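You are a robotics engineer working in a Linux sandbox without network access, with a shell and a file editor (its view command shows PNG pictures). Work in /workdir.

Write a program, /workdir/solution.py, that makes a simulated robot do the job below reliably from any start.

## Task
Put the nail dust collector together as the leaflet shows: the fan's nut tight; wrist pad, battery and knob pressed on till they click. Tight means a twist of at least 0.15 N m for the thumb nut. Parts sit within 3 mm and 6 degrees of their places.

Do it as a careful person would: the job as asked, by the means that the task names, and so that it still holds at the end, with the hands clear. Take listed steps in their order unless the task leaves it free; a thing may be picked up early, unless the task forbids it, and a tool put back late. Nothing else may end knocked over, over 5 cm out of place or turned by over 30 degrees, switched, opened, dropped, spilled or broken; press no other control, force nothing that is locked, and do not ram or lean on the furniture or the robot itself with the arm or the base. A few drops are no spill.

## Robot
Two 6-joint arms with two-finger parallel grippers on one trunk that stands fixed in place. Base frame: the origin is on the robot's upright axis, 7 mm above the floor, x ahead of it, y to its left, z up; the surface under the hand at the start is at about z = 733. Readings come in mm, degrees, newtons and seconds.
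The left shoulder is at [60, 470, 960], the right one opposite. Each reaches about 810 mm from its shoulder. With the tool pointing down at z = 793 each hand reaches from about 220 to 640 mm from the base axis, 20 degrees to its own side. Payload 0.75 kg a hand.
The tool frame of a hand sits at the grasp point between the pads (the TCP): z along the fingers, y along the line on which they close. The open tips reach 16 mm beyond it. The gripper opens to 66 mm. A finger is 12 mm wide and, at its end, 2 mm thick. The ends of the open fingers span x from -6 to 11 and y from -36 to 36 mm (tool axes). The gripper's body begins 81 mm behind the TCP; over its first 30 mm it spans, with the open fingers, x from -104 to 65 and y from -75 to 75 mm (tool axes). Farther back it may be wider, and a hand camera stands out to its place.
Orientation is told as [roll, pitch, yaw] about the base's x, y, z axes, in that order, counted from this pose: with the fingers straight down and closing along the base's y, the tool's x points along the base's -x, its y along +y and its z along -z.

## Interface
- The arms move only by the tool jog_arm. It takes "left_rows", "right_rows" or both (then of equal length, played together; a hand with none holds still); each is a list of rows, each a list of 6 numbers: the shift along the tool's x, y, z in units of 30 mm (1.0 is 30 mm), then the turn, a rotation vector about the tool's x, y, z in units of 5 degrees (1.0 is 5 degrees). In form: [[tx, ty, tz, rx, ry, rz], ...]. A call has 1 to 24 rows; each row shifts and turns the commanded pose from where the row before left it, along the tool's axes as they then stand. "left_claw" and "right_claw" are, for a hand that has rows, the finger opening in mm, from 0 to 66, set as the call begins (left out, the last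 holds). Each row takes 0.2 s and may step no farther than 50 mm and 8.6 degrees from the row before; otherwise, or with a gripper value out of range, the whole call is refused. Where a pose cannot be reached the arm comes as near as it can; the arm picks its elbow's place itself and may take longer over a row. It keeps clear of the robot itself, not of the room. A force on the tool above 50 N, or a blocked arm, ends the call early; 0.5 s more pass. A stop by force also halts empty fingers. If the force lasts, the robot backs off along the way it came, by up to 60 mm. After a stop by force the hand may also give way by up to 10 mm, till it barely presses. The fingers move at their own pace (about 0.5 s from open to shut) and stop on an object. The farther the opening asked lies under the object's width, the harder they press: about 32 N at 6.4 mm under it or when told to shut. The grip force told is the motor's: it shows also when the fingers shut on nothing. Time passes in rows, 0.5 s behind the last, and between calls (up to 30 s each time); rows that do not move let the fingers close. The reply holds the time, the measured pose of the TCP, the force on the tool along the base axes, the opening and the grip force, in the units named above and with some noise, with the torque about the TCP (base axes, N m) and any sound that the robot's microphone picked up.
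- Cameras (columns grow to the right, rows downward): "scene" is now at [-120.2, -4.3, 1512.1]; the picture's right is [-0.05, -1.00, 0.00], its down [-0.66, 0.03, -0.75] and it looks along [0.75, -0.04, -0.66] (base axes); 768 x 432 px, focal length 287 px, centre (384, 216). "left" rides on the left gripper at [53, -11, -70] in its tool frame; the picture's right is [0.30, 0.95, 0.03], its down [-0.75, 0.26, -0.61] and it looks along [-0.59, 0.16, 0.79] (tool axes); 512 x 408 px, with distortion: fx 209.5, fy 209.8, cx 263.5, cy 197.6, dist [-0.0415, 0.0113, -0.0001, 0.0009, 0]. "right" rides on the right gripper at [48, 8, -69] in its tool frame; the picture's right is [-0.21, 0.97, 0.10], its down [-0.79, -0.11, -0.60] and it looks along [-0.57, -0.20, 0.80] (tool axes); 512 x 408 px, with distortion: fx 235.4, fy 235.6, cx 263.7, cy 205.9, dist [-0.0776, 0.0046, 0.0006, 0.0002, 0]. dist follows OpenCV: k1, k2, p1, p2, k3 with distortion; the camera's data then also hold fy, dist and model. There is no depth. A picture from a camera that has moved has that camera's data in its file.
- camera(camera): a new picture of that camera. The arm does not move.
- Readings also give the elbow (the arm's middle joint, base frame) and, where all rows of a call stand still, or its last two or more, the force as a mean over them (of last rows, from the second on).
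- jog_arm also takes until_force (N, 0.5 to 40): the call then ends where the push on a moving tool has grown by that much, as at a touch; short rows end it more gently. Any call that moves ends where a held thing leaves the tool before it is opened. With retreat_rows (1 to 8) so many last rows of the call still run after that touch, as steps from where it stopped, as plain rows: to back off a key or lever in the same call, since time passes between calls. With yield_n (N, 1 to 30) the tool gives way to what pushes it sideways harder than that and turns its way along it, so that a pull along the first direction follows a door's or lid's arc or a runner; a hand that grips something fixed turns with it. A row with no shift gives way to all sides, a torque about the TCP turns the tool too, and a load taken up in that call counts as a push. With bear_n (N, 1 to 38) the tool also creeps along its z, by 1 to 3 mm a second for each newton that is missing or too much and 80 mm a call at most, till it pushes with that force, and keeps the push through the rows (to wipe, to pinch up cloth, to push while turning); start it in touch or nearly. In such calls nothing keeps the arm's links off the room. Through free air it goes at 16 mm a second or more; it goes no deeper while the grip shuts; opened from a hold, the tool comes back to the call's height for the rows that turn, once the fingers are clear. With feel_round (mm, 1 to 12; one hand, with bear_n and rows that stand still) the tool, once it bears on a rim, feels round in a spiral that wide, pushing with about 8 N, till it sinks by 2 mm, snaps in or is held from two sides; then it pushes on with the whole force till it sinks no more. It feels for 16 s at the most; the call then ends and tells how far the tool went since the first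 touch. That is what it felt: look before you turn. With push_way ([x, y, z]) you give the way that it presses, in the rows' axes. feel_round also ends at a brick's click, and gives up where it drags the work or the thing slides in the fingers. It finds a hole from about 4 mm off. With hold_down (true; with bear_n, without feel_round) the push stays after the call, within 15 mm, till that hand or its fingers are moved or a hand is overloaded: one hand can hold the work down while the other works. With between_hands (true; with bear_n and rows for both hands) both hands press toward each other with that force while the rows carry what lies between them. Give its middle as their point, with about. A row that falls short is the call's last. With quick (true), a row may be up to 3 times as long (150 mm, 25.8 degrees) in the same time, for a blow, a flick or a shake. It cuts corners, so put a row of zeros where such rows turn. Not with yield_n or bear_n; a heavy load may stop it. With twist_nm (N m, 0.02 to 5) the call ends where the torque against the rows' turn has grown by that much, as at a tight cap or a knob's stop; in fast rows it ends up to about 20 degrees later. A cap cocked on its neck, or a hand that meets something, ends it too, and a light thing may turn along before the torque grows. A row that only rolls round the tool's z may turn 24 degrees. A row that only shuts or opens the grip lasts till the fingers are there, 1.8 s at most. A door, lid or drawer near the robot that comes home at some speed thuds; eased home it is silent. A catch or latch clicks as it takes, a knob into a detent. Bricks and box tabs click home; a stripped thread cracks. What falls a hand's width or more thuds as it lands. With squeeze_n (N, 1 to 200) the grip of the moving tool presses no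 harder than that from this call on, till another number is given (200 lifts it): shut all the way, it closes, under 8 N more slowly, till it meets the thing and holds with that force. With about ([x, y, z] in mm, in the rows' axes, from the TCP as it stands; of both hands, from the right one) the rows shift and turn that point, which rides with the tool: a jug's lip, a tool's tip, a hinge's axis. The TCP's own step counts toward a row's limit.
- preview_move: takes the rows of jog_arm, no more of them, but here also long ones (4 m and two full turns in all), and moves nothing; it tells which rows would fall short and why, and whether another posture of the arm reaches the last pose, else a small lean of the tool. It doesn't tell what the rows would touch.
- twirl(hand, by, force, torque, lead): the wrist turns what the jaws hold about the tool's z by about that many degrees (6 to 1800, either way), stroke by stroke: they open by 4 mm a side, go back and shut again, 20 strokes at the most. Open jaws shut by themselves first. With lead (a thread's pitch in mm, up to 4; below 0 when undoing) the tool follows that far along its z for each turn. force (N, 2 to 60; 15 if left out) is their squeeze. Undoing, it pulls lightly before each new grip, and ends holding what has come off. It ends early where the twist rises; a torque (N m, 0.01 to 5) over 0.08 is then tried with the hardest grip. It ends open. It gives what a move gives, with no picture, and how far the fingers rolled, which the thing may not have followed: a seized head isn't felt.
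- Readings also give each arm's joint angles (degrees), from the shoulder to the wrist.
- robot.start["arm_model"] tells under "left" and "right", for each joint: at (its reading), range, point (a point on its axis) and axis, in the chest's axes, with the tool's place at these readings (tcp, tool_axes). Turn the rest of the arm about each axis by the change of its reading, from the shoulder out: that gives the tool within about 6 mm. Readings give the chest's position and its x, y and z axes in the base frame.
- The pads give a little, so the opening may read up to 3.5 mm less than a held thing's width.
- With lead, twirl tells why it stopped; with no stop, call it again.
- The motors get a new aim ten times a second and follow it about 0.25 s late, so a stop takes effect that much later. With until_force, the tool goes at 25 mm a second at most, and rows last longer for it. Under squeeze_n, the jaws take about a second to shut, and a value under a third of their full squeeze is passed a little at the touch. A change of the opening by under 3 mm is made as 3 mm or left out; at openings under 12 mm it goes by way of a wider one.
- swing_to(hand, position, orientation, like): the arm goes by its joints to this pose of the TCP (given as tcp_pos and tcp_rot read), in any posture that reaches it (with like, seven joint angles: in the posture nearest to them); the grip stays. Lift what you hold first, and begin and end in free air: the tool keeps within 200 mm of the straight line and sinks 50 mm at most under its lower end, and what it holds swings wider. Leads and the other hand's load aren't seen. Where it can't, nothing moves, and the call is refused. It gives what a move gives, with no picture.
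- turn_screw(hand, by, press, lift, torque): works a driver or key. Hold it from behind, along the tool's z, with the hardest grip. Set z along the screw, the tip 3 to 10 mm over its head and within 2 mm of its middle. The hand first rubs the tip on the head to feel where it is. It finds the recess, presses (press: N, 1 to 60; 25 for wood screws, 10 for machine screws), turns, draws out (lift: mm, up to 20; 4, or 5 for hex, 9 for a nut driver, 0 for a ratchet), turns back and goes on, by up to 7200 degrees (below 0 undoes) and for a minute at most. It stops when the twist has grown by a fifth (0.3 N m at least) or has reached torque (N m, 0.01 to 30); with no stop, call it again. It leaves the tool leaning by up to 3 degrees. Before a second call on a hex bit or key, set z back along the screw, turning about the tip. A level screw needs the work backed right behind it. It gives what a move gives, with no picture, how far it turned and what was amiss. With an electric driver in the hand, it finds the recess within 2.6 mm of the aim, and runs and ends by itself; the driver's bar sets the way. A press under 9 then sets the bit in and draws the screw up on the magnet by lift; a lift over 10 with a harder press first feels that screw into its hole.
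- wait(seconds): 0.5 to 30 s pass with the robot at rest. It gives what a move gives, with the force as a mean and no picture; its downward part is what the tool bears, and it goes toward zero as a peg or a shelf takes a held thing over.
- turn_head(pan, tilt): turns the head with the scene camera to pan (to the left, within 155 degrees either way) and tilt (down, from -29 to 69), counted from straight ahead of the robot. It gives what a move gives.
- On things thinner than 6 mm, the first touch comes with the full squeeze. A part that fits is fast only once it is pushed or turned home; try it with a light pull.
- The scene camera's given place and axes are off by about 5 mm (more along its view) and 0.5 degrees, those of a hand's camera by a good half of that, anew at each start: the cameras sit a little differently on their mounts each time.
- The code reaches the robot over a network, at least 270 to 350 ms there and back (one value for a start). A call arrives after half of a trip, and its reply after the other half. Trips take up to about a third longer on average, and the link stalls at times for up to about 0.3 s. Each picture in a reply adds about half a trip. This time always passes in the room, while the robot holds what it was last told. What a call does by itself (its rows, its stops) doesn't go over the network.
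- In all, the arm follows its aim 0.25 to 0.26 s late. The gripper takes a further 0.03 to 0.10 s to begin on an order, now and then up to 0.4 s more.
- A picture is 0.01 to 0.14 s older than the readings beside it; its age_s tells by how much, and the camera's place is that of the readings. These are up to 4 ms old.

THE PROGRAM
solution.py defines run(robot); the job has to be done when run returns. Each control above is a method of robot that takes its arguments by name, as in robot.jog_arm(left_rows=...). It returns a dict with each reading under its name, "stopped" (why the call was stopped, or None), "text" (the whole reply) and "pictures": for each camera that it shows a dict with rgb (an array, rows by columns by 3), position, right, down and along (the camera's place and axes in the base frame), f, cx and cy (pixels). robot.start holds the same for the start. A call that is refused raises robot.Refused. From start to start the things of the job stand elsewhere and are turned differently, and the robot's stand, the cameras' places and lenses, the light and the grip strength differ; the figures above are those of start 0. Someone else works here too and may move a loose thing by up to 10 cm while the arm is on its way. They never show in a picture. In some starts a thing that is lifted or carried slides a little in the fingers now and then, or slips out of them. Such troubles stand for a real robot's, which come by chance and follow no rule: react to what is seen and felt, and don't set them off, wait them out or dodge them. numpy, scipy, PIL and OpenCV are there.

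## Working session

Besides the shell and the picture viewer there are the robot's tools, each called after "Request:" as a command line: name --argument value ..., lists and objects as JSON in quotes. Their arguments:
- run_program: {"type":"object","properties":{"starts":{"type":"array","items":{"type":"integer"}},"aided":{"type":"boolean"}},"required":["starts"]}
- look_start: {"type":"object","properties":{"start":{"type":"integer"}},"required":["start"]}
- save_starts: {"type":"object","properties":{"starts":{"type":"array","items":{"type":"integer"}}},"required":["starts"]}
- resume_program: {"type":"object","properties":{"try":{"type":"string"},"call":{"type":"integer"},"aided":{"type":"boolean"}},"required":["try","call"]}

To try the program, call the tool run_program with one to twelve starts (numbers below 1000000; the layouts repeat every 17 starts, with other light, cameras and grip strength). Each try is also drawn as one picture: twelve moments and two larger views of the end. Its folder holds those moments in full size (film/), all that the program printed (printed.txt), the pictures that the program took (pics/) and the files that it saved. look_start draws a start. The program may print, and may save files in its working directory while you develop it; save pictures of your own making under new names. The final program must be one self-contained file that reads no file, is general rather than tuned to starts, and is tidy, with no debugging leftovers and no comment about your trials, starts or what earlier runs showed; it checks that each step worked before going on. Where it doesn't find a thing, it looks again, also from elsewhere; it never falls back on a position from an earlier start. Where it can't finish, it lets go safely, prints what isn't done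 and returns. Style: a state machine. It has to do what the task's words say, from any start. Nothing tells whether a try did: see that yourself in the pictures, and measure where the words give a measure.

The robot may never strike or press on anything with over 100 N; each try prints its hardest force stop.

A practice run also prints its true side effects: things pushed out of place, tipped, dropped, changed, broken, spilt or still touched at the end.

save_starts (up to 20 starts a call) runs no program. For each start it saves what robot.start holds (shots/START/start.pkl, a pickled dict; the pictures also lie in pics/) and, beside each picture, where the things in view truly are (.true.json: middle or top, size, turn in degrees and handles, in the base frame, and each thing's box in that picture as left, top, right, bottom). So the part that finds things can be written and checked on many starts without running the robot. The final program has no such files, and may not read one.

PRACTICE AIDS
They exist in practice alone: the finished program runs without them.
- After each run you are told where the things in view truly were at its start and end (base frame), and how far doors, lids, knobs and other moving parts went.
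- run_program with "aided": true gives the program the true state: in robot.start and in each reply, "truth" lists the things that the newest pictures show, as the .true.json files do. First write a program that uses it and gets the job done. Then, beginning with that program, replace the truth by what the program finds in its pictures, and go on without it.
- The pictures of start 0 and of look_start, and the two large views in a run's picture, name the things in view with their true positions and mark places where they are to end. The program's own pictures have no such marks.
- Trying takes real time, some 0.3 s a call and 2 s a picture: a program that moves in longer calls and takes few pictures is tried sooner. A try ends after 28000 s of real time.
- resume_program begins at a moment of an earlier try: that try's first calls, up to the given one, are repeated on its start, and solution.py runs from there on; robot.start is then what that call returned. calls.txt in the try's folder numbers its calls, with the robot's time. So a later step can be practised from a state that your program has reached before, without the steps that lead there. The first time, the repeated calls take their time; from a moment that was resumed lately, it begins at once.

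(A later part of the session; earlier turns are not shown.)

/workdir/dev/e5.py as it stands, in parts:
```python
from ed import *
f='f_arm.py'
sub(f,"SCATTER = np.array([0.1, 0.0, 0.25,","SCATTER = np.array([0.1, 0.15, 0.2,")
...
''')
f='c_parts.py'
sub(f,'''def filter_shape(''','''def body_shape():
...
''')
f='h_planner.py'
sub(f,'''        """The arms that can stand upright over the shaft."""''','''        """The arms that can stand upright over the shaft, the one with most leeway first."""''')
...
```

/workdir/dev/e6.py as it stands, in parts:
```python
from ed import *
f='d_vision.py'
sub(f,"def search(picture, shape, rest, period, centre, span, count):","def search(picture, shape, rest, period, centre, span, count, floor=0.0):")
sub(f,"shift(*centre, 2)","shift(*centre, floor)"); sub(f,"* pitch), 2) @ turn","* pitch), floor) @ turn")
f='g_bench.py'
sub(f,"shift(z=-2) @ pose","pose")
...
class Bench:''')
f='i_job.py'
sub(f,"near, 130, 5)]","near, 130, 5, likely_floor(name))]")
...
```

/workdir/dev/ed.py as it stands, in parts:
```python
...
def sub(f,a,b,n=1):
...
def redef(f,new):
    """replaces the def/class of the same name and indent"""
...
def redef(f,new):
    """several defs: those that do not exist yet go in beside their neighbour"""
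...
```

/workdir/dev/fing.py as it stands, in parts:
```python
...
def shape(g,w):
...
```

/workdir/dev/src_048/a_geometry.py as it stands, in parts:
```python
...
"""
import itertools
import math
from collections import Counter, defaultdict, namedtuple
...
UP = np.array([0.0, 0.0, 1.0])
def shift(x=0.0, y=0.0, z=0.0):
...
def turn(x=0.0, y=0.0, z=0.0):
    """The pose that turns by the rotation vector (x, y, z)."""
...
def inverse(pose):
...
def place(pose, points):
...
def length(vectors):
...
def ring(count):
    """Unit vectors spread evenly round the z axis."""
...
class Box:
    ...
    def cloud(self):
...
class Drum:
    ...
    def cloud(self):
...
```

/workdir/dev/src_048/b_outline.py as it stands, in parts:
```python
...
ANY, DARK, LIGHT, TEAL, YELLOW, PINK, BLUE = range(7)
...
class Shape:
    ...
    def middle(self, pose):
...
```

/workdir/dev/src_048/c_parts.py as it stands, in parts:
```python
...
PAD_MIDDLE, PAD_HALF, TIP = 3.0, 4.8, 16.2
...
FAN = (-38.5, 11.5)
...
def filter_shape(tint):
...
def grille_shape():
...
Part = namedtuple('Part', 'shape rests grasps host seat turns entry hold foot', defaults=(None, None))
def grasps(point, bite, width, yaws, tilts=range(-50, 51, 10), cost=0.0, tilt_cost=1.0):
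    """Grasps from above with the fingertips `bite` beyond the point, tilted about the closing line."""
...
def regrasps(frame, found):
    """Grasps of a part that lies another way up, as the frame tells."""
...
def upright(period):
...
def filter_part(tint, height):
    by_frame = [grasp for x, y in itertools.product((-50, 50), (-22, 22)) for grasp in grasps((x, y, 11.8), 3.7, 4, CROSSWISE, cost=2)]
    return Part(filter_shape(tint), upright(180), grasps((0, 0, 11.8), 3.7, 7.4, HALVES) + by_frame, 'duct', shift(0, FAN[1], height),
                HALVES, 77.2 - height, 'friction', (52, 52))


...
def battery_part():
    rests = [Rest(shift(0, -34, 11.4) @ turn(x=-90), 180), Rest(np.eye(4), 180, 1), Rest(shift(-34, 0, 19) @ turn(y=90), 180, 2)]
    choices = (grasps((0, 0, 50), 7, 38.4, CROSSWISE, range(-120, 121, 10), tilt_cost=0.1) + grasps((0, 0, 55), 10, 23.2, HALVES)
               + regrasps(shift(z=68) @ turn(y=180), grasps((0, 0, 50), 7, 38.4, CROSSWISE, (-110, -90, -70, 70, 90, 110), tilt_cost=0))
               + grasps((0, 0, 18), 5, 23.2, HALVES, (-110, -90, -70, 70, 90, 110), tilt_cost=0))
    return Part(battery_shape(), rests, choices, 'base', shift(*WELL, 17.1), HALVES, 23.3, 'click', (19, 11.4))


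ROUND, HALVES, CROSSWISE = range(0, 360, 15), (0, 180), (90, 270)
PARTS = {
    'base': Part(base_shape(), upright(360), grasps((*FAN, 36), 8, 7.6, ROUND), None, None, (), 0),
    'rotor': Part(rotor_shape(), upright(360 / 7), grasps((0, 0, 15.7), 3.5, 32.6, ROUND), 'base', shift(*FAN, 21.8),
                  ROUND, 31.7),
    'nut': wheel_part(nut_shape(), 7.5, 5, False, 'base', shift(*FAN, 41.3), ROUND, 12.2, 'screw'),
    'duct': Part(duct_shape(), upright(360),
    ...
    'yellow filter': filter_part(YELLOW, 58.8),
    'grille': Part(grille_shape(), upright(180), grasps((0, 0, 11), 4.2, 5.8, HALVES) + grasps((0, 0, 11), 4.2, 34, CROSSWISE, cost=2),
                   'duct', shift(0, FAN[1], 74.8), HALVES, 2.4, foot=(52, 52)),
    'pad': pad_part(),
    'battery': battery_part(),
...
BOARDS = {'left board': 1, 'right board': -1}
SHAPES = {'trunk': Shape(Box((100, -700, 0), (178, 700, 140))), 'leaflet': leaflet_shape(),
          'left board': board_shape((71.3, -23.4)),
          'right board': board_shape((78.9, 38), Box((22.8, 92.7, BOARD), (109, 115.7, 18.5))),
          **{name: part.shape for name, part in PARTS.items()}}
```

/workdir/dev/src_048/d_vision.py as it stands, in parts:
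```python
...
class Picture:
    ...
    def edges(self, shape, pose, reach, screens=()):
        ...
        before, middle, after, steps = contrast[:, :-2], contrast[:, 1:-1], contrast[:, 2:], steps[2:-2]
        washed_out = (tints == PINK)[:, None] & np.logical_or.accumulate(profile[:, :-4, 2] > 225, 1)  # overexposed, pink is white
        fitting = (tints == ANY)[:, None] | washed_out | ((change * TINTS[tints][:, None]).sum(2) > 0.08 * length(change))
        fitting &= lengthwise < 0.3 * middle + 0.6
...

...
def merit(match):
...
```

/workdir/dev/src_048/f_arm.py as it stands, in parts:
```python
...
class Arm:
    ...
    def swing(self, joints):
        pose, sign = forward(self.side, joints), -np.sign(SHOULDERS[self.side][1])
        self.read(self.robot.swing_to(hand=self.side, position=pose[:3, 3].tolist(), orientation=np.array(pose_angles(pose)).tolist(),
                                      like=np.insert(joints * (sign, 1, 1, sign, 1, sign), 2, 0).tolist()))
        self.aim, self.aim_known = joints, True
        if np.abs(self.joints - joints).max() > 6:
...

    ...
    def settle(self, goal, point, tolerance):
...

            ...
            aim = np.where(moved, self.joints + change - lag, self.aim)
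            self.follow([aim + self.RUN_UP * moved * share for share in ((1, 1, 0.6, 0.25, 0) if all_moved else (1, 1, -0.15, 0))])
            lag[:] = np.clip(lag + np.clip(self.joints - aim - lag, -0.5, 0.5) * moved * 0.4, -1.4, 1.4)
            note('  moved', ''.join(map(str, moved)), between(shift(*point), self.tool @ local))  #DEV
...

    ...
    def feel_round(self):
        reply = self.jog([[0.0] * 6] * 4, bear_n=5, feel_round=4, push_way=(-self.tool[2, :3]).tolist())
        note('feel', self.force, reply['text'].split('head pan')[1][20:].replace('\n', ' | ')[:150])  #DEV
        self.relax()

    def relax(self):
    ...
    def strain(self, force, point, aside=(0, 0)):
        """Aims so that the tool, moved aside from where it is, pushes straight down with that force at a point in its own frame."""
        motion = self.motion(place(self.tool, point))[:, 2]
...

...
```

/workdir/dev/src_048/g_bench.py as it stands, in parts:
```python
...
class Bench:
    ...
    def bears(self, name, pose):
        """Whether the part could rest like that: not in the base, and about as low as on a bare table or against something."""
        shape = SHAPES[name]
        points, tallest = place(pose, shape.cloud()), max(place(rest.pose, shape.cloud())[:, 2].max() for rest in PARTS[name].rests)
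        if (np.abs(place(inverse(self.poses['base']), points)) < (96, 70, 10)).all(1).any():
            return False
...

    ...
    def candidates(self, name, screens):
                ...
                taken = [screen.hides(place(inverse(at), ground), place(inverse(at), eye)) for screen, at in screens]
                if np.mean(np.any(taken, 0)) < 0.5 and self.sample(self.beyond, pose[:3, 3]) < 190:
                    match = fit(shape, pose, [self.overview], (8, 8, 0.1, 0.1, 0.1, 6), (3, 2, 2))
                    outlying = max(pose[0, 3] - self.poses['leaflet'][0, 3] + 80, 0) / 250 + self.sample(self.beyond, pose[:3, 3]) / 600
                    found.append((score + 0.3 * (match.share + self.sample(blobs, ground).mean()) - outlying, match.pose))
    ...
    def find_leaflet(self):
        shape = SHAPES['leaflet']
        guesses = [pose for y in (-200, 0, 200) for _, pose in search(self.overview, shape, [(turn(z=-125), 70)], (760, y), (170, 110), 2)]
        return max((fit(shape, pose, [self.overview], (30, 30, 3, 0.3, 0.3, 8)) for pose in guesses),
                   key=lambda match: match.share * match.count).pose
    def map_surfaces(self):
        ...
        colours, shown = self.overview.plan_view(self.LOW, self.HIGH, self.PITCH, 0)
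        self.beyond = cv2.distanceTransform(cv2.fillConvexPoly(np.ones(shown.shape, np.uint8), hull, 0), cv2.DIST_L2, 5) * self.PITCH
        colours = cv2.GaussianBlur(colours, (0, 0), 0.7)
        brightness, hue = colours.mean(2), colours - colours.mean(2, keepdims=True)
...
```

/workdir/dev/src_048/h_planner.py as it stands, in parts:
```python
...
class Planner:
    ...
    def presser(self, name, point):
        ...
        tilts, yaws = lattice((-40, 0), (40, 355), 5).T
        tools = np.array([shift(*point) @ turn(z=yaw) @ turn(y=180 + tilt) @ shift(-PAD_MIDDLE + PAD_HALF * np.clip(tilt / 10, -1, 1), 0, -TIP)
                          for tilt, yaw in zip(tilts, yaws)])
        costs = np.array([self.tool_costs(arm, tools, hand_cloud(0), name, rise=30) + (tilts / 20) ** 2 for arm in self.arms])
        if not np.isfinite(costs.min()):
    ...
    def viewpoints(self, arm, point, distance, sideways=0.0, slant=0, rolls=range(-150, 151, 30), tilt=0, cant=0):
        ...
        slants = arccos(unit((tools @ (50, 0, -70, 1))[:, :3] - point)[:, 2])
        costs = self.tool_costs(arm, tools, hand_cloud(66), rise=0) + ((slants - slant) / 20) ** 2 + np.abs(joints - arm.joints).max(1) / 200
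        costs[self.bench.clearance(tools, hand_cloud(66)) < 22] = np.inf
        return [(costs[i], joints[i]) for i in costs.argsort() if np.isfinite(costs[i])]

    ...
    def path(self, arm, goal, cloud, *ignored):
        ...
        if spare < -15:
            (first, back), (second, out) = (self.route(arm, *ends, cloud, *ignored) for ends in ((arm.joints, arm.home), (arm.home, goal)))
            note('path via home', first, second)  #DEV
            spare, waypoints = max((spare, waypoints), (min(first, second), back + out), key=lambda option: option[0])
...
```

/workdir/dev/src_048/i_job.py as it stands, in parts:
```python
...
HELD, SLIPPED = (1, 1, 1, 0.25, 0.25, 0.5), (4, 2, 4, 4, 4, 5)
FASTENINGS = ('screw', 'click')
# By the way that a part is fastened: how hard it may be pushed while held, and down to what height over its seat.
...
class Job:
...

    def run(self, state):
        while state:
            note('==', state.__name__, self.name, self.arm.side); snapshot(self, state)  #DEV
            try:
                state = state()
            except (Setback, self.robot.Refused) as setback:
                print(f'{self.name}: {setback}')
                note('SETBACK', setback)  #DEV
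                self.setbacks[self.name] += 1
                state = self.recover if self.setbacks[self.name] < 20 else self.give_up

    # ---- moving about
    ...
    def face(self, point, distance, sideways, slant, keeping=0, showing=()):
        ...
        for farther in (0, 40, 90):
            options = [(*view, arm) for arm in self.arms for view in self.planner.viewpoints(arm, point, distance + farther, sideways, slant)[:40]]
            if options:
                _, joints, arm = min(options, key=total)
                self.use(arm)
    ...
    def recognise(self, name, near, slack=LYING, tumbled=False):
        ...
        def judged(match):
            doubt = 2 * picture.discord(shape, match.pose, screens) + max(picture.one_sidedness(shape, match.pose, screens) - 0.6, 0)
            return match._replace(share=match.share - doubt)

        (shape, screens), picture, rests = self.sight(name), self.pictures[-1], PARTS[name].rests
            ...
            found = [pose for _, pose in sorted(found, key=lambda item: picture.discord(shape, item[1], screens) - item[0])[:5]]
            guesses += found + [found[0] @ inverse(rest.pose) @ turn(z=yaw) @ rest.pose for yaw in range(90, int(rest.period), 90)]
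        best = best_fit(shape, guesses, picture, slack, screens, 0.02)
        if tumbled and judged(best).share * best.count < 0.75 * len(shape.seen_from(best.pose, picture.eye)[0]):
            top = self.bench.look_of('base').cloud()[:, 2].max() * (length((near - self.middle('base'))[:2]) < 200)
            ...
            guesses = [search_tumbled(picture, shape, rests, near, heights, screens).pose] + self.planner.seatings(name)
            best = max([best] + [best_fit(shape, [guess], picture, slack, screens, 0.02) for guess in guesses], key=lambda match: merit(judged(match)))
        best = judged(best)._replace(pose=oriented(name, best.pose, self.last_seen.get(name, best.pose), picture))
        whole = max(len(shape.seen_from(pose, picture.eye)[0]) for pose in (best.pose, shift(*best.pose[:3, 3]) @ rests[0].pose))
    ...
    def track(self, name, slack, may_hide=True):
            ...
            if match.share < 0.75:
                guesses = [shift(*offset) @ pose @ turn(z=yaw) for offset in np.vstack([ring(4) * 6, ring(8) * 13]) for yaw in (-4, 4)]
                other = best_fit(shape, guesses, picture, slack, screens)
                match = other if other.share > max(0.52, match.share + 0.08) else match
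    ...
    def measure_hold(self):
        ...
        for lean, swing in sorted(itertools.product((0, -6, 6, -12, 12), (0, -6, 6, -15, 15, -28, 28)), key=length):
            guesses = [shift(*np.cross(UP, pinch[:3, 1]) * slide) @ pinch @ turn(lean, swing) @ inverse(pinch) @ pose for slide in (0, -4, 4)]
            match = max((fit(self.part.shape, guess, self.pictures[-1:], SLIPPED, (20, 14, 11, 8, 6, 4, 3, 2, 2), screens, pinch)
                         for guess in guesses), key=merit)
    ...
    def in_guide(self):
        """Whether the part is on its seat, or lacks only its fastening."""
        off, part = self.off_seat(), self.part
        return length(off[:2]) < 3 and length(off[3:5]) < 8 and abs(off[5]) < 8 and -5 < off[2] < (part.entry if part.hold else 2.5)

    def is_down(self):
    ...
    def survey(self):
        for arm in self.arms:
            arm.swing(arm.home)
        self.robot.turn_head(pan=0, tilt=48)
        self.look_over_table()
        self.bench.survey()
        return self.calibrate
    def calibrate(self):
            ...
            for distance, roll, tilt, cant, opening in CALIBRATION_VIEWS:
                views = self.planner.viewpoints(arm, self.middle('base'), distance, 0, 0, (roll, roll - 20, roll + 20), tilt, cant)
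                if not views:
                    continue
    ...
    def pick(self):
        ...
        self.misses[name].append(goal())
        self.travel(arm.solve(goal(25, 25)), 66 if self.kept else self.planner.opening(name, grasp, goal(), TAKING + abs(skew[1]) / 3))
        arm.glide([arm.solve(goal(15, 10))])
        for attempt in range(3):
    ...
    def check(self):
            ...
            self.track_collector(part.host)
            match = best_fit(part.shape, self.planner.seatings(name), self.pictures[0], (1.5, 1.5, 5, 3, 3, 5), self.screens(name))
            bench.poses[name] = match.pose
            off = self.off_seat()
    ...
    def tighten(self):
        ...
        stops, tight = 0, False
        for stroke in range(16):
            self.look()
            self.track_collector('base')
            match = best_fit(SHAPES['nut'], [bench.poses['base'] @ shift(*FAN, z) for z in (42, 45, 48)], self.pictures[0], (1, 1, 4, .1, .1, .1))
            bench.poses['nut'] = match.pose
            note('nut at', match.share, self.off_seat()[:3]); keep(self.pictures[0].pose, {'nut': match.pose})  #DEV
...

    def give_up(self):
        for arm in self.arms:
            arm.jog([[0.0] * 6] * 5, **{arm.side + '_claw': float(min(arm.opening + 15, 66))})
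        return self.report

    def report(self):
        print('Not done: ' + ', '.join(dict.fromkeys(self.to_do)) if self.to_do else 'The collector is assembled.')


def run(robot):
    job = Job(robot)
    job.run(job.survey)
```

```bash
cd /workdir/dev && cat > p.py <<'E'
from ed import *
sub('c_parts.py','''    by_frame = [grasp for x, y in itertools.product((-50, 50), (-22, 22)) for grasp in grasps((x, y, 11.8), 3.7, 4, CROSSWISE, cost=2)]
    return Part(filter_shape(tint), upright(180), grasps((0, 0, 11.8), 3.7, 7.4, HALVES) + by_frame, 'duct', shift(0, FAN[1], height),
                HALVES, 77.2 - height, 'friction', (52, 52))
''','''    choices = grasps((0, 0, 11.8), 3.7, 7.4, HALVES)
    for x, y in itertools.product((-50, 50), (-22, 22)):
        choices += grasps((x, y, 11.8), 3.7, 4, CROSSWISE, cost=2)
    return Part(filter_shape(tint), upright(180), choices, 'duct', shift(0, FAN[1], height), HALVES, 77.2 - height,
                'friction', (52, 52))
''')
sub('c_parts.py','''    choices = (grasps((0, 0, 50), 7, 38.4, CROSSWISE, range(-120, 121, 10), tilt_cost=0.1) + grasps((0, 0, 55), 10, 23.2, HALVES)
               + regrasps(shift(z=68) @ turn(y=180), grasps((0, 0, 50), 7, 38.4, CROSSWISE, (-110, -90, -70, 70, 90, 110), tilt_cost=0))
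               + grasps((0, 0, 18), 5, 23.2, HALVES, (-110, -90, -70, 70, 90, 110), tilt_cost=0))
''','''    sideways = (-110, -90, -70, 70, 90, 110)
    choices = (grasps((0, 0, 50), 7, 38.4, CROSSWISE, range(-120, 121, 10), tilt_cost=0.1)
               + grasps((0, 0, 55), 10, 23.2, HALVES)
               + regrasps(shift(z=68) @ turn(y=180), grasps((0, 0, 50), 7, 38.4, CROSSWISE, sideways, tilt_cost=0))
               + grasps((0, 0, 18), 5, 23.2, HALVES, sideways, tilt_cost=0))
''')
sub('c_parts.py','''    'grille': Part(grille_shape(), upright(180), grasps((0, 0, 11), 4.2, 5.8, HALVES) + grasps((0, 0, 11), 4.2, 34, CROSSWISE, cost=2),
''','''    'grille': Part(grille_shape(), upright(180),
                   grasps((0, 0, 11), 4.2, 5.8, HALVES) + grasps((0, 0, 11), 4.2, 34, CROSSWISE, cost=2),
''')
sub('d_vision.py','''        washed_out = (tints == PINK)[:, None] & np.logical_or.accumulate(profile[:, :-4, 2] > 225, 1)  # overexposed, pink is white
''','''        washed_out = (tints == PINK)[:, None] & np.logical_or.accumulate(profile[:, :-4, 2] > 225, 1)  # bright pink is white
''')
sub('f_arm.py','''        self.read(self.robot.swing_to(hand=self.side, position=pose[:3, 3].tolist(), orientation=np.array(pose_angles(pose)).tolist(),
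                                      like=np.insert(joints * (sign, 1, 1, sign, 1, sign), 2, 0).tolist()))
''','''        angles, like = np.array(pose_angles(pose)).tolist(), np.insert(joints * (sign, 1, 1, sign, 1, sign), 2, 0).tolist()
        self.read(self.robot.swing_to(hand=self.side, position=pose[:3, 3].tolist(), orientation=angles, like=like))
''')
sub('f_arm.py','''            self.follow([aim + self.RUN_UP * moved * share for share in ((1, 1, 0.6, 0.25, 0) if all_moved else (1, 1, -0.15, 0))])
''','''            shares = (1, 1, 0.6, 0.25, 0) if all_moved else (1, 1, -0.15, 0)
            self.follow([aim + self.RUN_UP * moved * share for share in shares])
''')
sub('f_arm.py','"""Aims so that the tool, moved aside from where it is, pushes straight down with that force at a point in its own frame."""',
'"""Aims so that the tool, moved aside from where it is, pushes down with that force at a point in its own frame."""')
sub('g_bench.py','''        points, tallest = place(pose, shape.cloud()), max(place(rest.pose, shape.cloud())[:, 2].max() for rest in PARTS[name].rests)
''','''        points = place(pose, shape.cloud())
        tallest = max(place(rest.pose, shape.cloud())[:, 2].max() for rest in PARTS[name].rests)
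''')
sub('g_bench.py','''                if np.mean(np.any(taken, 0)) < 0.5 and self.sample(self.beyond, pose[:3, 3]) < 190:
''','''                beyond = self.sample(self.beyond, pose[:3, 3])
                if np.mean(np.any(taken, 0)) < 0.5 and beyond < 190:
''')
sub('g_bench.py',"/ 250 + self.sample(self.beyond, pose[:3, 3]) / 600","/ 250 + beyond / 600")
sub('g_bench.py','''        shape = SHAPES[name]
        guesses = [pose for _, pose in search(self.overview, shape, [(turn(z=-120), 60)], (470, 310 * BOARDS[name]), (140, 200), 4)]
''','''        shape, stances = SHAPES[name], [(turn(z=-120), 60)]
        guesses = [pose for _, pose in search(self.overview, shape, stances, (470, 310 * BOARDS[name]), (140, 200), 4)]
''')
sub('g_bench.py','''        shape = SHAPES['leaflet']
        guesses = [pose for y in (-200, 0, 200) for _, pose in search(self.overview, shape, [(turn(z=-125), 70)], (760, y), (170, 110), 2)]
''','''        shape, stances = SHAPES['leaflet'], [(turn(z=-125), 70)]
        guesses = [pose for y in (-200, 0, 200) for _, pose in search(self.overview, shape, stances, (760, y), (170, 110), 2)]
''')
sub('g_bench.py','''        self.beyond = cv2.distanceTransform(cv2.fillConvexPoly(np.ones(shown.shape, np.uint8), hull, 0), cv2.DIST_L2, 5) * self.PITCH
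''','''        outside = cv2.fillConvexPoly(np.ones(shown.shape, np.uint8), hull, 0)
        self.beyond = cv2.distanceTransform(outside, cv2.DIST_L2, 5) * self.PITCH
''')
sub('h_planner.py','''        tools = np.array([shift(*point) @ turn(z=yaw) @ turn(y=180 + tilt) @ shift(-PAD_MIDDLE + PAD_HALF * np.clip(tilt / 10, -1, 1), 0, -TIP)
                          for tilt, yaw in zip(tilts, yaws)])
''','''        touching = PAD_MIDDLE - PAD_HALF * np.clip(tilts / 10, -1, 1)
        tools = np.array([shift(*point) @ turn(z=yaw) @ turn(y=180 + tilt) @ shift(-x, 0, -TIP)
                          for tilt, yaw, x in zip(tilts, yaws, touching)])
''')
sub('h_planner.py','''        costs = self.tool_costs(arm, tools, hand_cloud(66), rise=0) + ((slants - slant) / 20) ** 2 + np.abs(joints - arm.joints).max(1) / 200
''','''        costs = self.tool_costs(arm, tools, hand_cloud(66), rise=0)
        costs += ((slants - slant) / 20) ** 2 + np.abs(joints - arm.joints).max(1) / 200
''')
sub('h_planner.py','''            (first, back), (second, out) = (self.route(arm, *ends, cloud, *ignored) for ends in ((arm.joints, arm.home), (arm.home, goal)))
''','''            first, back = self.route(arm, arm.joints, arm.home, cloud, *ignored)
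            second, out = self.route(arm, arm.home, goal, cloud, *ignored)
''')
sub('i_job.py','''            options = [(*view, arm) for arm in self.arms for view in self.planner.viewpoints(arm, point, distance + farther, sideways, slant)[:40]]
''','''            options = [(*view, arm) for arm in self.arms
                       for view in self.planner.viewpoints(arm, point, distance + farther, sideways, slant)[:40]]
''')
sub('i_job.py','''            doubt = 2 * picture.discord(shape, match.pose, screens) + max(picture.one_sidedness(shape, match.pose, screens) - 0.6, 0)
            return match._replace(share=match.share - doubt)
''','''            one_sided = max(picture.one_sidedness(shape, match.pose, screens) - 0.6, 0)
            return match._replace(share=match.share - 2 * picture.discord(shape, match.pose, screens) - one_sided)
''')
sub('i_job.py','''            guesses += found + [found[0] @ inverse(rest.pose) @ turn(z=yaw) @ rest.pose for yaw in range(90, int(rest.period), 90)]
''','''            guesses += found
            guesses += [found[0] @ inverse(rest.pose) @ turn(z=yaw) @ rest.pose for yaw in range(90, int(rest.period), 90)]
''')
sub('i_job.py','''            best = max([best] + [best_fit(shape, [guess], picture, slack, screens, 0.02) for guess in guesses], key=lambda match: merit(judged(match)))
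''','''            others = [best_fit(shape, [guess], picture, slack, screens, 0.02) for guess in guesses]
            best = max([best] + others, key=lambda match: merit(judged(match)))
''')
sub('i_job.py','''                guesses = [shift(*offset) @ pose @ turn(z=yaw) for offset in np.vstack([ring(4) * 6, ring(8) * 13]) for yaw in (-4, 4)]
''','''                offsets = np.vstack([ring(4) * 6, ring(8) * 13])
                guesses = [shift(*offset) @ pose @ turn(z=yaw) for offset in offsets for yaw in (-4, 4)]
''')
sub('i_job.py','''            guesses = [shift(*np.cross(UP, pinch[:3, 1]) * slide) @ pinch @ turn(lean, swing) @ inverse(pinch) @ pose for slide in (0, -4, 4)]
''','''            swung = pinch @ turn(lean, swing) @ inverse(pinch) @ pose
            guesses = [shift(*np.cross(UP, pinch[:3, 1]) * slide) @ swung for slide in (0, -4, 4)]
''')
sub('i_job.py','''        off, part = self.off_seat(), self.part
        return length(off[:2]) < 3 and length(off[3:5]) < 8 and abs(off[5]) < 8 and -5 < off[2] < (part.entry if part.hold else 2.5)
''','''        off, highest = self.off_seat(), self.part.entry if self.part.hold else 2.5
        return length(off[:2]) < 3 and length(off[3:5]) < 8 and abs(off[5]) < 8 and -5 < off[2] < highest
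''')
sub('i_job.py','''                views = self.planner.viewpoints(arm, self.middle('base'), distance, 0, 0, (roll, roll - 20, roll + 20), tilt, cant)
''','''                rolls = (roll, roll - 20, roll + 20)
                views = self.planner.viewpoints(arm, self.middle('base'), distance, 0, 0, rolls, tilt, cant)
''')
sub('i_job.py','''        self.travel(arm.solve(goal(25, 25)), 66 if self.kept else self.planner.opening(name, grasp, goal(), TAKING + abs(skew[1]) / 3))
''','''        opening = 66 if self.kept else self.planner.opening(name, grasp, goal(), TAKING + abs(skew[1]) / 3)
        self.travel(arm.solve(goal(25, 25)), opening)
''')
sub('i_job.py','''            match = best_fit(part.shape, self.planner.seatings(name), self.pictures[0], (1.5, 1.5, 5, 3, 3, 5), self.screens(name))
''','''            match = best_fit(part.shape, self.planner.seatings(name), self.pictures[0], GUIDED, self.screens(name))
''')
sub('i_job.py','''            match = best_fit(SHAPES['nut'], [bench.poses['base'] @ shift(*FAN, z) for z in (42, 45, 48)], self.pictures[0], (1, 1, 4, .1, .1, .1))
''','''            guesses = [bench.poses['base'] @ shift(*FAN, z) for z in (42, 45, 48)]
            match = best_fit(SHAPES['nut'], guesses, self.pictures[0], THREADED)
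''')
sub('i_job.py','''FASTENINGS = (''','''GUIDED, THREADED = (1.5, 1.5, 5, 3, 3, 5), (1, 1, 4, 0.1, 0.1, 0.1)
FASTENINGS = (''')
sub('i_job.py','for stroke in range(16):','for _ in range(16):')
redef('i_job.py','''    def run(self, state):
        while state:
            note('==', state.__name__, self.name, self.arm.side); snapshot(self, state)  #DEV
            try:
                state = state()
            except (Setback, self.robot.Refused, LookupError, ValueError) as setback:
                print(f'{self.name}: {setback}')
                note('SETBACK', setback, '' if isinstance(setback, (Setback, self.robot.Refused)) else 'CRASH ' + traceback.format_exc())  #DEV
                self.setbacks[self.name] += 1
                state = self.recover if self.setbacks[self.name] < 20 else self.give_up
''')
redef('i_job.py','''    def give_up(self):
        """Puts down what is held and takes the hands away, as far as that can be done."""
        troubles = contextlib.suppress(Setback, self.robot.Refused, LookupError, ValueError)
        with troubles:
            if self.kept:
                self.step_back()
            if self.held:
                self.let_go()
        self.held = self.kept = None
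        for self.arm in self.arms:
            with troubles:
                self.arm.grip(self.arm.opening + 15)
                self.park()
        return self.report
''')
sub('a_geometry.py','import itertools\n','import contextlib\nimport itertools\n')
E
python p.py && python build.py final && python - <<'E'
import ast,re
src=open('/workdir/solution.py').read(); t=ast.parse(src)
print(len(src.splitlines()), max(map(len,src.splitlines())))
words=re.findall(r'\w+',src)
from collections import Counter; c=Counter(words)
for n in ast.walk(t):
    if isinstance(n,(ast.FunctionDef,ast.ClassDef)) and c[n.name]<2: print('unused',n.name)
    if isinstance(n,ast.FunctionDef):
        st={x.id for x in ast.walk(n) if isinstance(x,ast.Name) and isinstance(x.ctx,ast.Store)}|{a.arg for a in n.args.args}
        ld={x.id for x in ast.walk(n) if isinstance(x,ast.Name) and isinstance(x.ctx,ast.Load)}
        if st-ld-{'_','self'}: print(n.name,st-ld)
for n in t.body:
    if isinstance(n,ast.Assign):
        for x in ast.walk(n):
            if isinstance(x,ast.Name) and isinstance(x.ctx,ast.Store) and c[x.id]<2: print('unused',x.id)
for n in ast.walk(t):
    if isinstance(n,ast.Attribute) and isinstance(n.ctx,ast.Store) and not any(isinstance(m,ast.Attribute) and m.attr==n.attr and isinstance(m.ctx,ast.Load) for m in ast.walk(t)): print('attr',n.attr)
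print([w for w in ('note','keep','true','truth','snapshot','traceback') if re.search(r'\b'+w+r'[(.]',src)])
E
sed -n 1,48p ../src/b_outline.py; sed -n 82,110p ../src/b_outline.py; cat ../src/e_calibration.py
```

```text
2462 130
feel_round {'reply'}
stop_costs {'row'}
['note']


# ---------------------------------------------------------------- edge models

# How the inner side of an edge differs from the outer one, as weights on log(red, green, blue).
ANY, DARK, LIGHT, TEAL, YELLOW, PINK, BLUE = range(7)
TINTS = np.array([[0, 0, 0], [-.2, -.2, -.2], [.2, .2, .2], [-1, .9, .1], [.58, .58, -.92],
                  [1.1, -1.8, .7], [-.3, -.7, 1]], np.float32)
# Ranges of a surface's log(red / green), log(green / blue) and half its log brightness against the picture's.
UNKNOWN_COLOUR, CHARCOAL = Box((-9, -9, -9), (9, 9, 9)), Box((-0.13, -0.11, -9), (0.13, 0.09, -0.02))
BRASS, ROSE, COBALT = Box((-9, 0.42, -9), (9, 9, 9)), Box((0.25, -9, -9), (9, 0.05, 9)), Box((-9, -9, -9), (-0.08, -0.11, 9))


class Shape:
    """Sampled edges of a thing, and solids that fill it. Edges run anticlockwise round their inner side."""

    def __init__(self, *solids, envelopes=()):
        self.opaque, self.solids = solids, solids + envelopes
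        self.points = np.vstack([np.zeros((0, 3))] + [solid.cloud() for solid in self.solids])
        self.samples = np.zeros((0, 15))
        self.fine = False  # edges added while this is set show only from near by
        self.play = 0.4  # how far an edge may be from where the model has it
        self.colour = UNKNOWN_COLOUR
        self.aliases = []  # moves after which most of the edges fit again

    def add(self, points, tangents, tint=ANY, radius=0.0, quadrant=np.zeros(6)):
        """With a radius, the edge is the contour of a cylinder round the points, within that quadrant."""
        rows = np.full((len(points), 15), float(self.fine))
        rows[:, :3], rows[:, 3:6], rows[:, 6], rows[:, 7], rows[:, 8:14] = points, tangents, tint, radius, quadrant
        self.samples = np.vstack([self.samples, rows])

    def line(self, start, end, count, *look):
        start, end = np.array(start, float), np.array(end, float)
        shares = (np.arange(count) + 0.75) / (count + 0.5)
        self.add(start + shares[:, None] * (end - start), unit(end - start), *look)

    def rectangle(self, centre, half, counts, tint=ANY):
        corners = np.array([[-1, -1, 0], [1, -1, 0], [1, 1, 0], [-1, 1, 0]]) * [*half, 0] + centre
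        for i in range(4):
            self.line(corners[i], corners[(i + 1) % 4], counts[i % 2], tint)

    def circle(self, centre, radius, count, *look):
        self.add(ring(count) * radius + centre, np.cross([0, 0, 1], ring(count)), *look)

    def rod(self, start, end, count, *look):
        self.line(start, end, count, *look)
        self.line(end, start, count, *look)

        points = points + outward * radii
        shown = ((outward * first).sum(1) >= 0) & ((outward * second).sum(1) >= 0) & (sine[:, 0] < 0.8)
        shown &= (fine[:, 0] == 0) | (length(eye) < 550)
        for solid in self.opaque:
            shown &= ~solid.hides(points + 0.45 * outward * radii, eye)
        for screen, at in screens:
            onto = inverse(at) @ pose
            shown[shown] = ~screen.hides(place(onto, points[shown]), place(onto, eye))
        return place(pose, points[shown]), tangents[shown] @ pose[:3, :3].T, tints[shown, 0].astype(int)


class Assembly(Shape):
    """The edges of several pieces that hide each other, and that covers hide; each is a pair of a shape and its pose."""

    def __init__(self, pieces, covers):
        super().__init__()
        self.pieces, self.covers = pieces, covers
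        self.points = np.vstack([place(at, shape.cloud()) for shape, at in pieces + covers])
        self.play = 1.0 if len(pieces) > 1 else self.play

    def seen_from(self, pose, eye, screens=()):
        placed = [(shape, pose @ at) for shape, at in self.pieces + self.covers]
        found = [shape.seen_from(at, eye, [*screens, *placed[:i], *placed[i + 1:]])
                 for i, (shape, at) in enumerate(placed[:len(self.pieces)])]
        return [np.concatenate(column) for column in zip(*found)]


# ---------------------------------------------------------------- the arms' geometry

SHOULDERS = {'left': np.array([60.0, 470.0, 960.1]), 'right': np.array([60.0, -470.0, 960.1])}
UPPER_ARM, ELBOW_OFFSET, FOREARM, HAND = 300.0, 59.55, 300.0, 199.8
JOINT_RANGE = np.array([[-150, -95, 24, -120, 14, -172], [150, 66, 165, 120, 121, 172]])


def spin(axis, angle):
    """The rotation matrix about the x (0), y (1) or z (2) axis."""
    cos, sin = math.cos(math.radians(angle)), math.sin(math.radians(angle))
    return np.array((((1, 0, 0), (0, cos, -sin), (0, sin, cos)), ((cos, 0, sin), (0, 1, 0), (-sin, 0, cos)),
                     ((cos, -sin, 0), (sin, cos, 0), (0, 0, 1)))[axis])


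def forward(side, joints):
    """The tool's pose in the base frame, as the motors reckon it."""
    axes = spin(2, joints[0]) @ spin(1, joints[1])
    point = SHOULDERS[side] + axes @ (ELBOW_OFFSET, 0, UPPER_ARM)
    axes = axes @ spin(1, joints[2] - 90)
    point = point + axes[:, 0] * FOREARM
    axes = axes @ spin(0, joints[3]) @ spin(1, joints[4]) @ spin(0, joints[5])
    pose = shift(*(point + axes[:, 0] * HAND))
    pose[:3, :3] = axes[:, ::-1] * (-1, 1, 1)
    return pose


def backward(side, poses):
    """The joint angles for which forward() gives these poses; out of reach, the elbow comes out straight."""
    wrist = poses[..., :3, 3] - poses[..., :3, 2] * HAND - SHOULDERS[side]
    reach, upper = length(wrist), math.hypot(ELBOW_OFFSET, UPPER_ARM)
    rise = 90 - arccos(wrist[..., 2] / reach)
    shoulder = bearing((ELBOW_OFFSET, UPPER_ARM)) - rise - arccos((upper ** 2 + reach ** 2 - FOREARM ** 2) / (2 * upper * reach))
    dip = arccos((FOREARM ** 2 + reach ** 2 - upper ** 2) / (2 * FOREARM * reach)) - rise
    outward = unit(wrist * (1, 1, 0))
    along = outward * np.cos(np.radians(dip))[..., None] - UP * np.sin(np.radians(dip))[..., None]
    across = np.cross(UP, outward)
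    hand = np.stack([along, across, np.cross(along, across)], -2) @ poses[..., :3, :3]
    return np.stack([bearing((wrist[..., 0], wrist[..., 1])), shoulder, 90 + dip - shoulder,
                     bearing((-hand[..., 2, 2], hand[..., 1, 2])), arccos(hand[..., 0, 2]),
                     bearing((-hand[..., 0, 0], hand[..., 0, 1]))], -1)


def leeway(joints):
    """How far the joint that is nearest to an end of its working range is from it."""
    return np.minimum(joints - JOINT_RANGE[0], JOINT_RANGE[1] - joints).min(-1)


def read_pose(position, angles):
    pose = shift(*position)
    pose[:3, :3] = spin(2, angles[2]) @ spin(1, angles[1]) @ spin(0, angles[0]) * (-1, 1, -1)
    return pose


def pose_angles(pose):
    axes = pose[:3, :3] * (-1, 1, -1)
    return [bearing((axes[2, 2], axes[2, 1])), arccos(axes[2, 0]) - 90, bearing(axes[:, 0])]


def shot_pose(shot):
    left, _, right = np.linalg.svd(np.c_[shot['right'], shot['down'], shot['along']])
    pose = shift(*shot['position'])
    pose[:3, :3] = left @ right
    return pose


def finger_hulls(opening):
    """Convex pieces of both fingers, as points in the tool's frame."""
    sections = [np.array([(x, y, z) for x in (x0, x1) for y in (y0, y1)]) for z, x0, x1, y0, y1 in FINGER]
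    pieces = [np.vstack(pair) for pair in zip(sections, sections[1:])]
    pieces.append(lattice((0, 10, -55), (22, 44, -31), 100))
    return [(piece + (0, opening / 2, 0)) * (1, side, 1) for piece in pieces for side in (-1, 1)]


def finger_shape(opening):
    shape = Shape()
    for side in (-1, 1):
        corners = (np.array([(-20.3, 5.3, -35), (-1.7, 0.1, TIP), (7.85, 0.1, TIP), (7.85, 2.9, TIP), (15, 19, -20)])
                   + (0, opening / 2, 0)) * (1, side, 1)
        for ends, count in zip(zip(corners, corners[1:]), (24, 6, 2, 20)):
            shape.line(*ends[::-side], count, DARK)
    return shape


Sighting = namedtuple('Sighting', 'side joints seen root stay')


class Calibration:
    """Ties both arms to the work frame: the base frame, set down on the table and scaled to the parts' models.

    Each arm's stand, joint zeros and camera mount are fitted to what its camera sees of its own fingers and of
    the collector's base."""
    MIDDLE = (450.0, 0.0)
    ARM_SLACK = np.array([7, 7, 5, .5, .5, .9, .2, .5, .5, 2.5, 2.5, 2.5, 3, 3, 4, .3, .3, .3])

    def __init__(self, start):
        self.mounts = {side: inverse(read_pose(start[side + '_tcp_pos'], start[side + '_tcp_rot']))
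                       @ shot_pose(start['pictures'][side]) for side in SHOULDERS}
        self.sightings, self.stays = [], []
        self.adopt(np.zeros(38))

    def adopt(self, values):
        """Takes over the unknowns, each given in units of its own uncertainty."""
        self.values = values
        self.table, self.scale = 735 + 12 * values[0], 1 + 0.03 * values[1]
        errors = dict(zip(SHOULDERS, values[2:38].reshape(2, 18) * self.ARM_SLACK))
        self.stand = {side: shift(*at) @ nudge(errors[side][:6]) @ shift(*-at) for side, at in SHOULDERS.items()}
        self.zeros = {side: errors[side][6:12] for side in SHOULDERS}
        self.mount = {side: self.mounts[side] @ nudge(errors[side][12:]) for side in SHOULDERS}
        self.bases = [pose @ nudge(step * 20) for pose, step in zip(self.stays, values[38:].reshape(-1, 6))]

    def to_work(self, pose):
        return shift(*self.MIDDLE) @ scaled(inverse(shift(*self.MIDDLE, self.table)) @ pose, 1 / self.scale)

    def tool(self, side, joints):
        return self.to_work(self.stand[side] @ forward(side, joints + self.zeros[side]))

    def camera(self, side, tool):
        return tool @ scaled(self.mount[side], 1 / self.scale)

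    def joints(self, side, tools):
        """The joint readings at which the tool is at these poses."""
        poses = shift(*self.MIDDLE, self.table) @ scaled(inverse(shift(*self.MIDDLE)) @ tools, self.scale)
        return backward(side, inverse(self.stand[side]) @ poses) - self.zeros[side]

    def misfit(self, values):
        self.adopt(values)
        parts = [values] + [(base[2, 3] / 0.5, base[2, 0] / 0.003, base[2, 1] / 0.003) for base in self.bases]
        for side, joints, seen, root, stay in self.sightings:
            expected = (inverse(self.mount[side]) if stay is None
                        else inverse(self.camera(side, self.tool(side, joints))) @ self.bases[stay])
            parts.append(root @ between(seen, expected))
        return np.concatenate(parts)

    def solve(self):
        values = np.r_[self.values, np.zeros(38 + 6 * len(self.stays) - len(self.values))]
        for tolerance in (1e3, 10, 3, 3):
            misfit = self.misfit(values)
            jacobian = np.stack([self.misfit(values + step) - misfit for step in np.eye(len(values)) * 1e-3], 1) / 1e-3
            weighted = jacobian.T / (1 + (misfit / tolerance) ** 2)
            values = values - np.linalg.solve(weighted @ jacobian, weighted @ misfit)
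        self.adopt(values)

    def note(self, side, joints, picture, found, stay):
        spread = 0.5 * np.linalg.inv(found.information + 1e-4 * np.eye(6)) + np.diag([0.3] * 3 + [0.15] * 3) ** 2
        root = np.linalg.cholesky(np.linalg.inv(spread)).T
        self.sightings.append(Sighting(side, joints, inverse(picture.pose) @ found.pose, root, stay))

    def add_fingers(self, side, shot, opening):
        picture = Picture(shot, self.mount[side])
        found = fit(finger_shape(opening), np.eye(4), [picture], (3, 3, 4, .6, .6, .6), (20, 14, 10, 7, 4, 3, 2),
                    pivot=picture.pose)
        if found.share > 0.5:
            found = fit(finger_shape(opening), found.pose, [picture], (2, 2, 2, 1, 1, 1), (2,))
            self.note(side, None, picture, found, None)
        return found

    def views(self, side):
        return sum(sighting.side == side and sighting.stay is not None for sighting in self.sightings)

    def add_base(self, side, joints, picture, found):
        """A base that is not where the earlier sightings put it has been moved, and gets a pose of its own."""
        if not self.stays or length(between(self.bases[-1], found.pose)[:2]) > (45, 20, 10, 6)[min(self.views(side), 3)]:
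            self.stays.append(found.pose)
        self.note(side, joints, picture, found, len(self.stays) - 1)
        self.solve()

    def picture(self, side, joints, shot, opening):
        tool = self.tool(side, joints)
        picture = Picture(shot, self.camera(side, tool))
        for hull in finger_hulls(opening):
            picture.cover(place(tool, hull / self.scale))
        return picture
```

```bash
cd /workdir/dev && cat > p.py <<'E'
from ed import *
import re
sub('f_arm.py',"""        reply = self.jog([[0.0] * 6] * 4, bear_n=5, feel_round=4, push_way=(-self.tool[2, :3]).tolist())
        note('feel', self.force, reply['text'].split('head pan')[1][20:].replace('\\n', ' | ')[:150])  #DEV
""","""        self.jog([[0.0] * 6] * 4, bear_n=5, feel_round=4, push_way=(-self.tool[2, :3]).tolist())
        note('feel', self.force)  #DEV
""")
f='/workdir/src/e_calibration.py'; s=open(f).read()
s=s.replace('def note(self, side, joints, picture, found, stay):\n','def record(self, side, joints, picture, found, stay):\n        """Keeps what a picture tells of the fingers or, given the number of one of its stays, of the base."""\n').replace('self.note(','self.record(').replace("            self.record(side, None, picture, found, None)\n        return found\n","            self.record(side, None, picture, found, None)\n")
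open(f,'w').write(s)
sub('i_job.py','''        for self.arm in self.arms:
            with troubles:
                self.arm.grip(self.arm.opening + 15)
''','''        for arm in self.arms:
            self.arm = arm
            with troubles:
                arm.grip(arm.opening + 15)
''')
E
python p.py && python build.py final && cd .. && python -c "import solution; print('ok')" && grep -c "" solution.py && grep -n -i -E "\bnote\(|keep\(|truth|DEV|trial|\bstart [0-9]|open\(|pickle" solution.py; cp solution.py dev/final_049.py; cp -r src dev/src_049
```

```text
ok
2463
```

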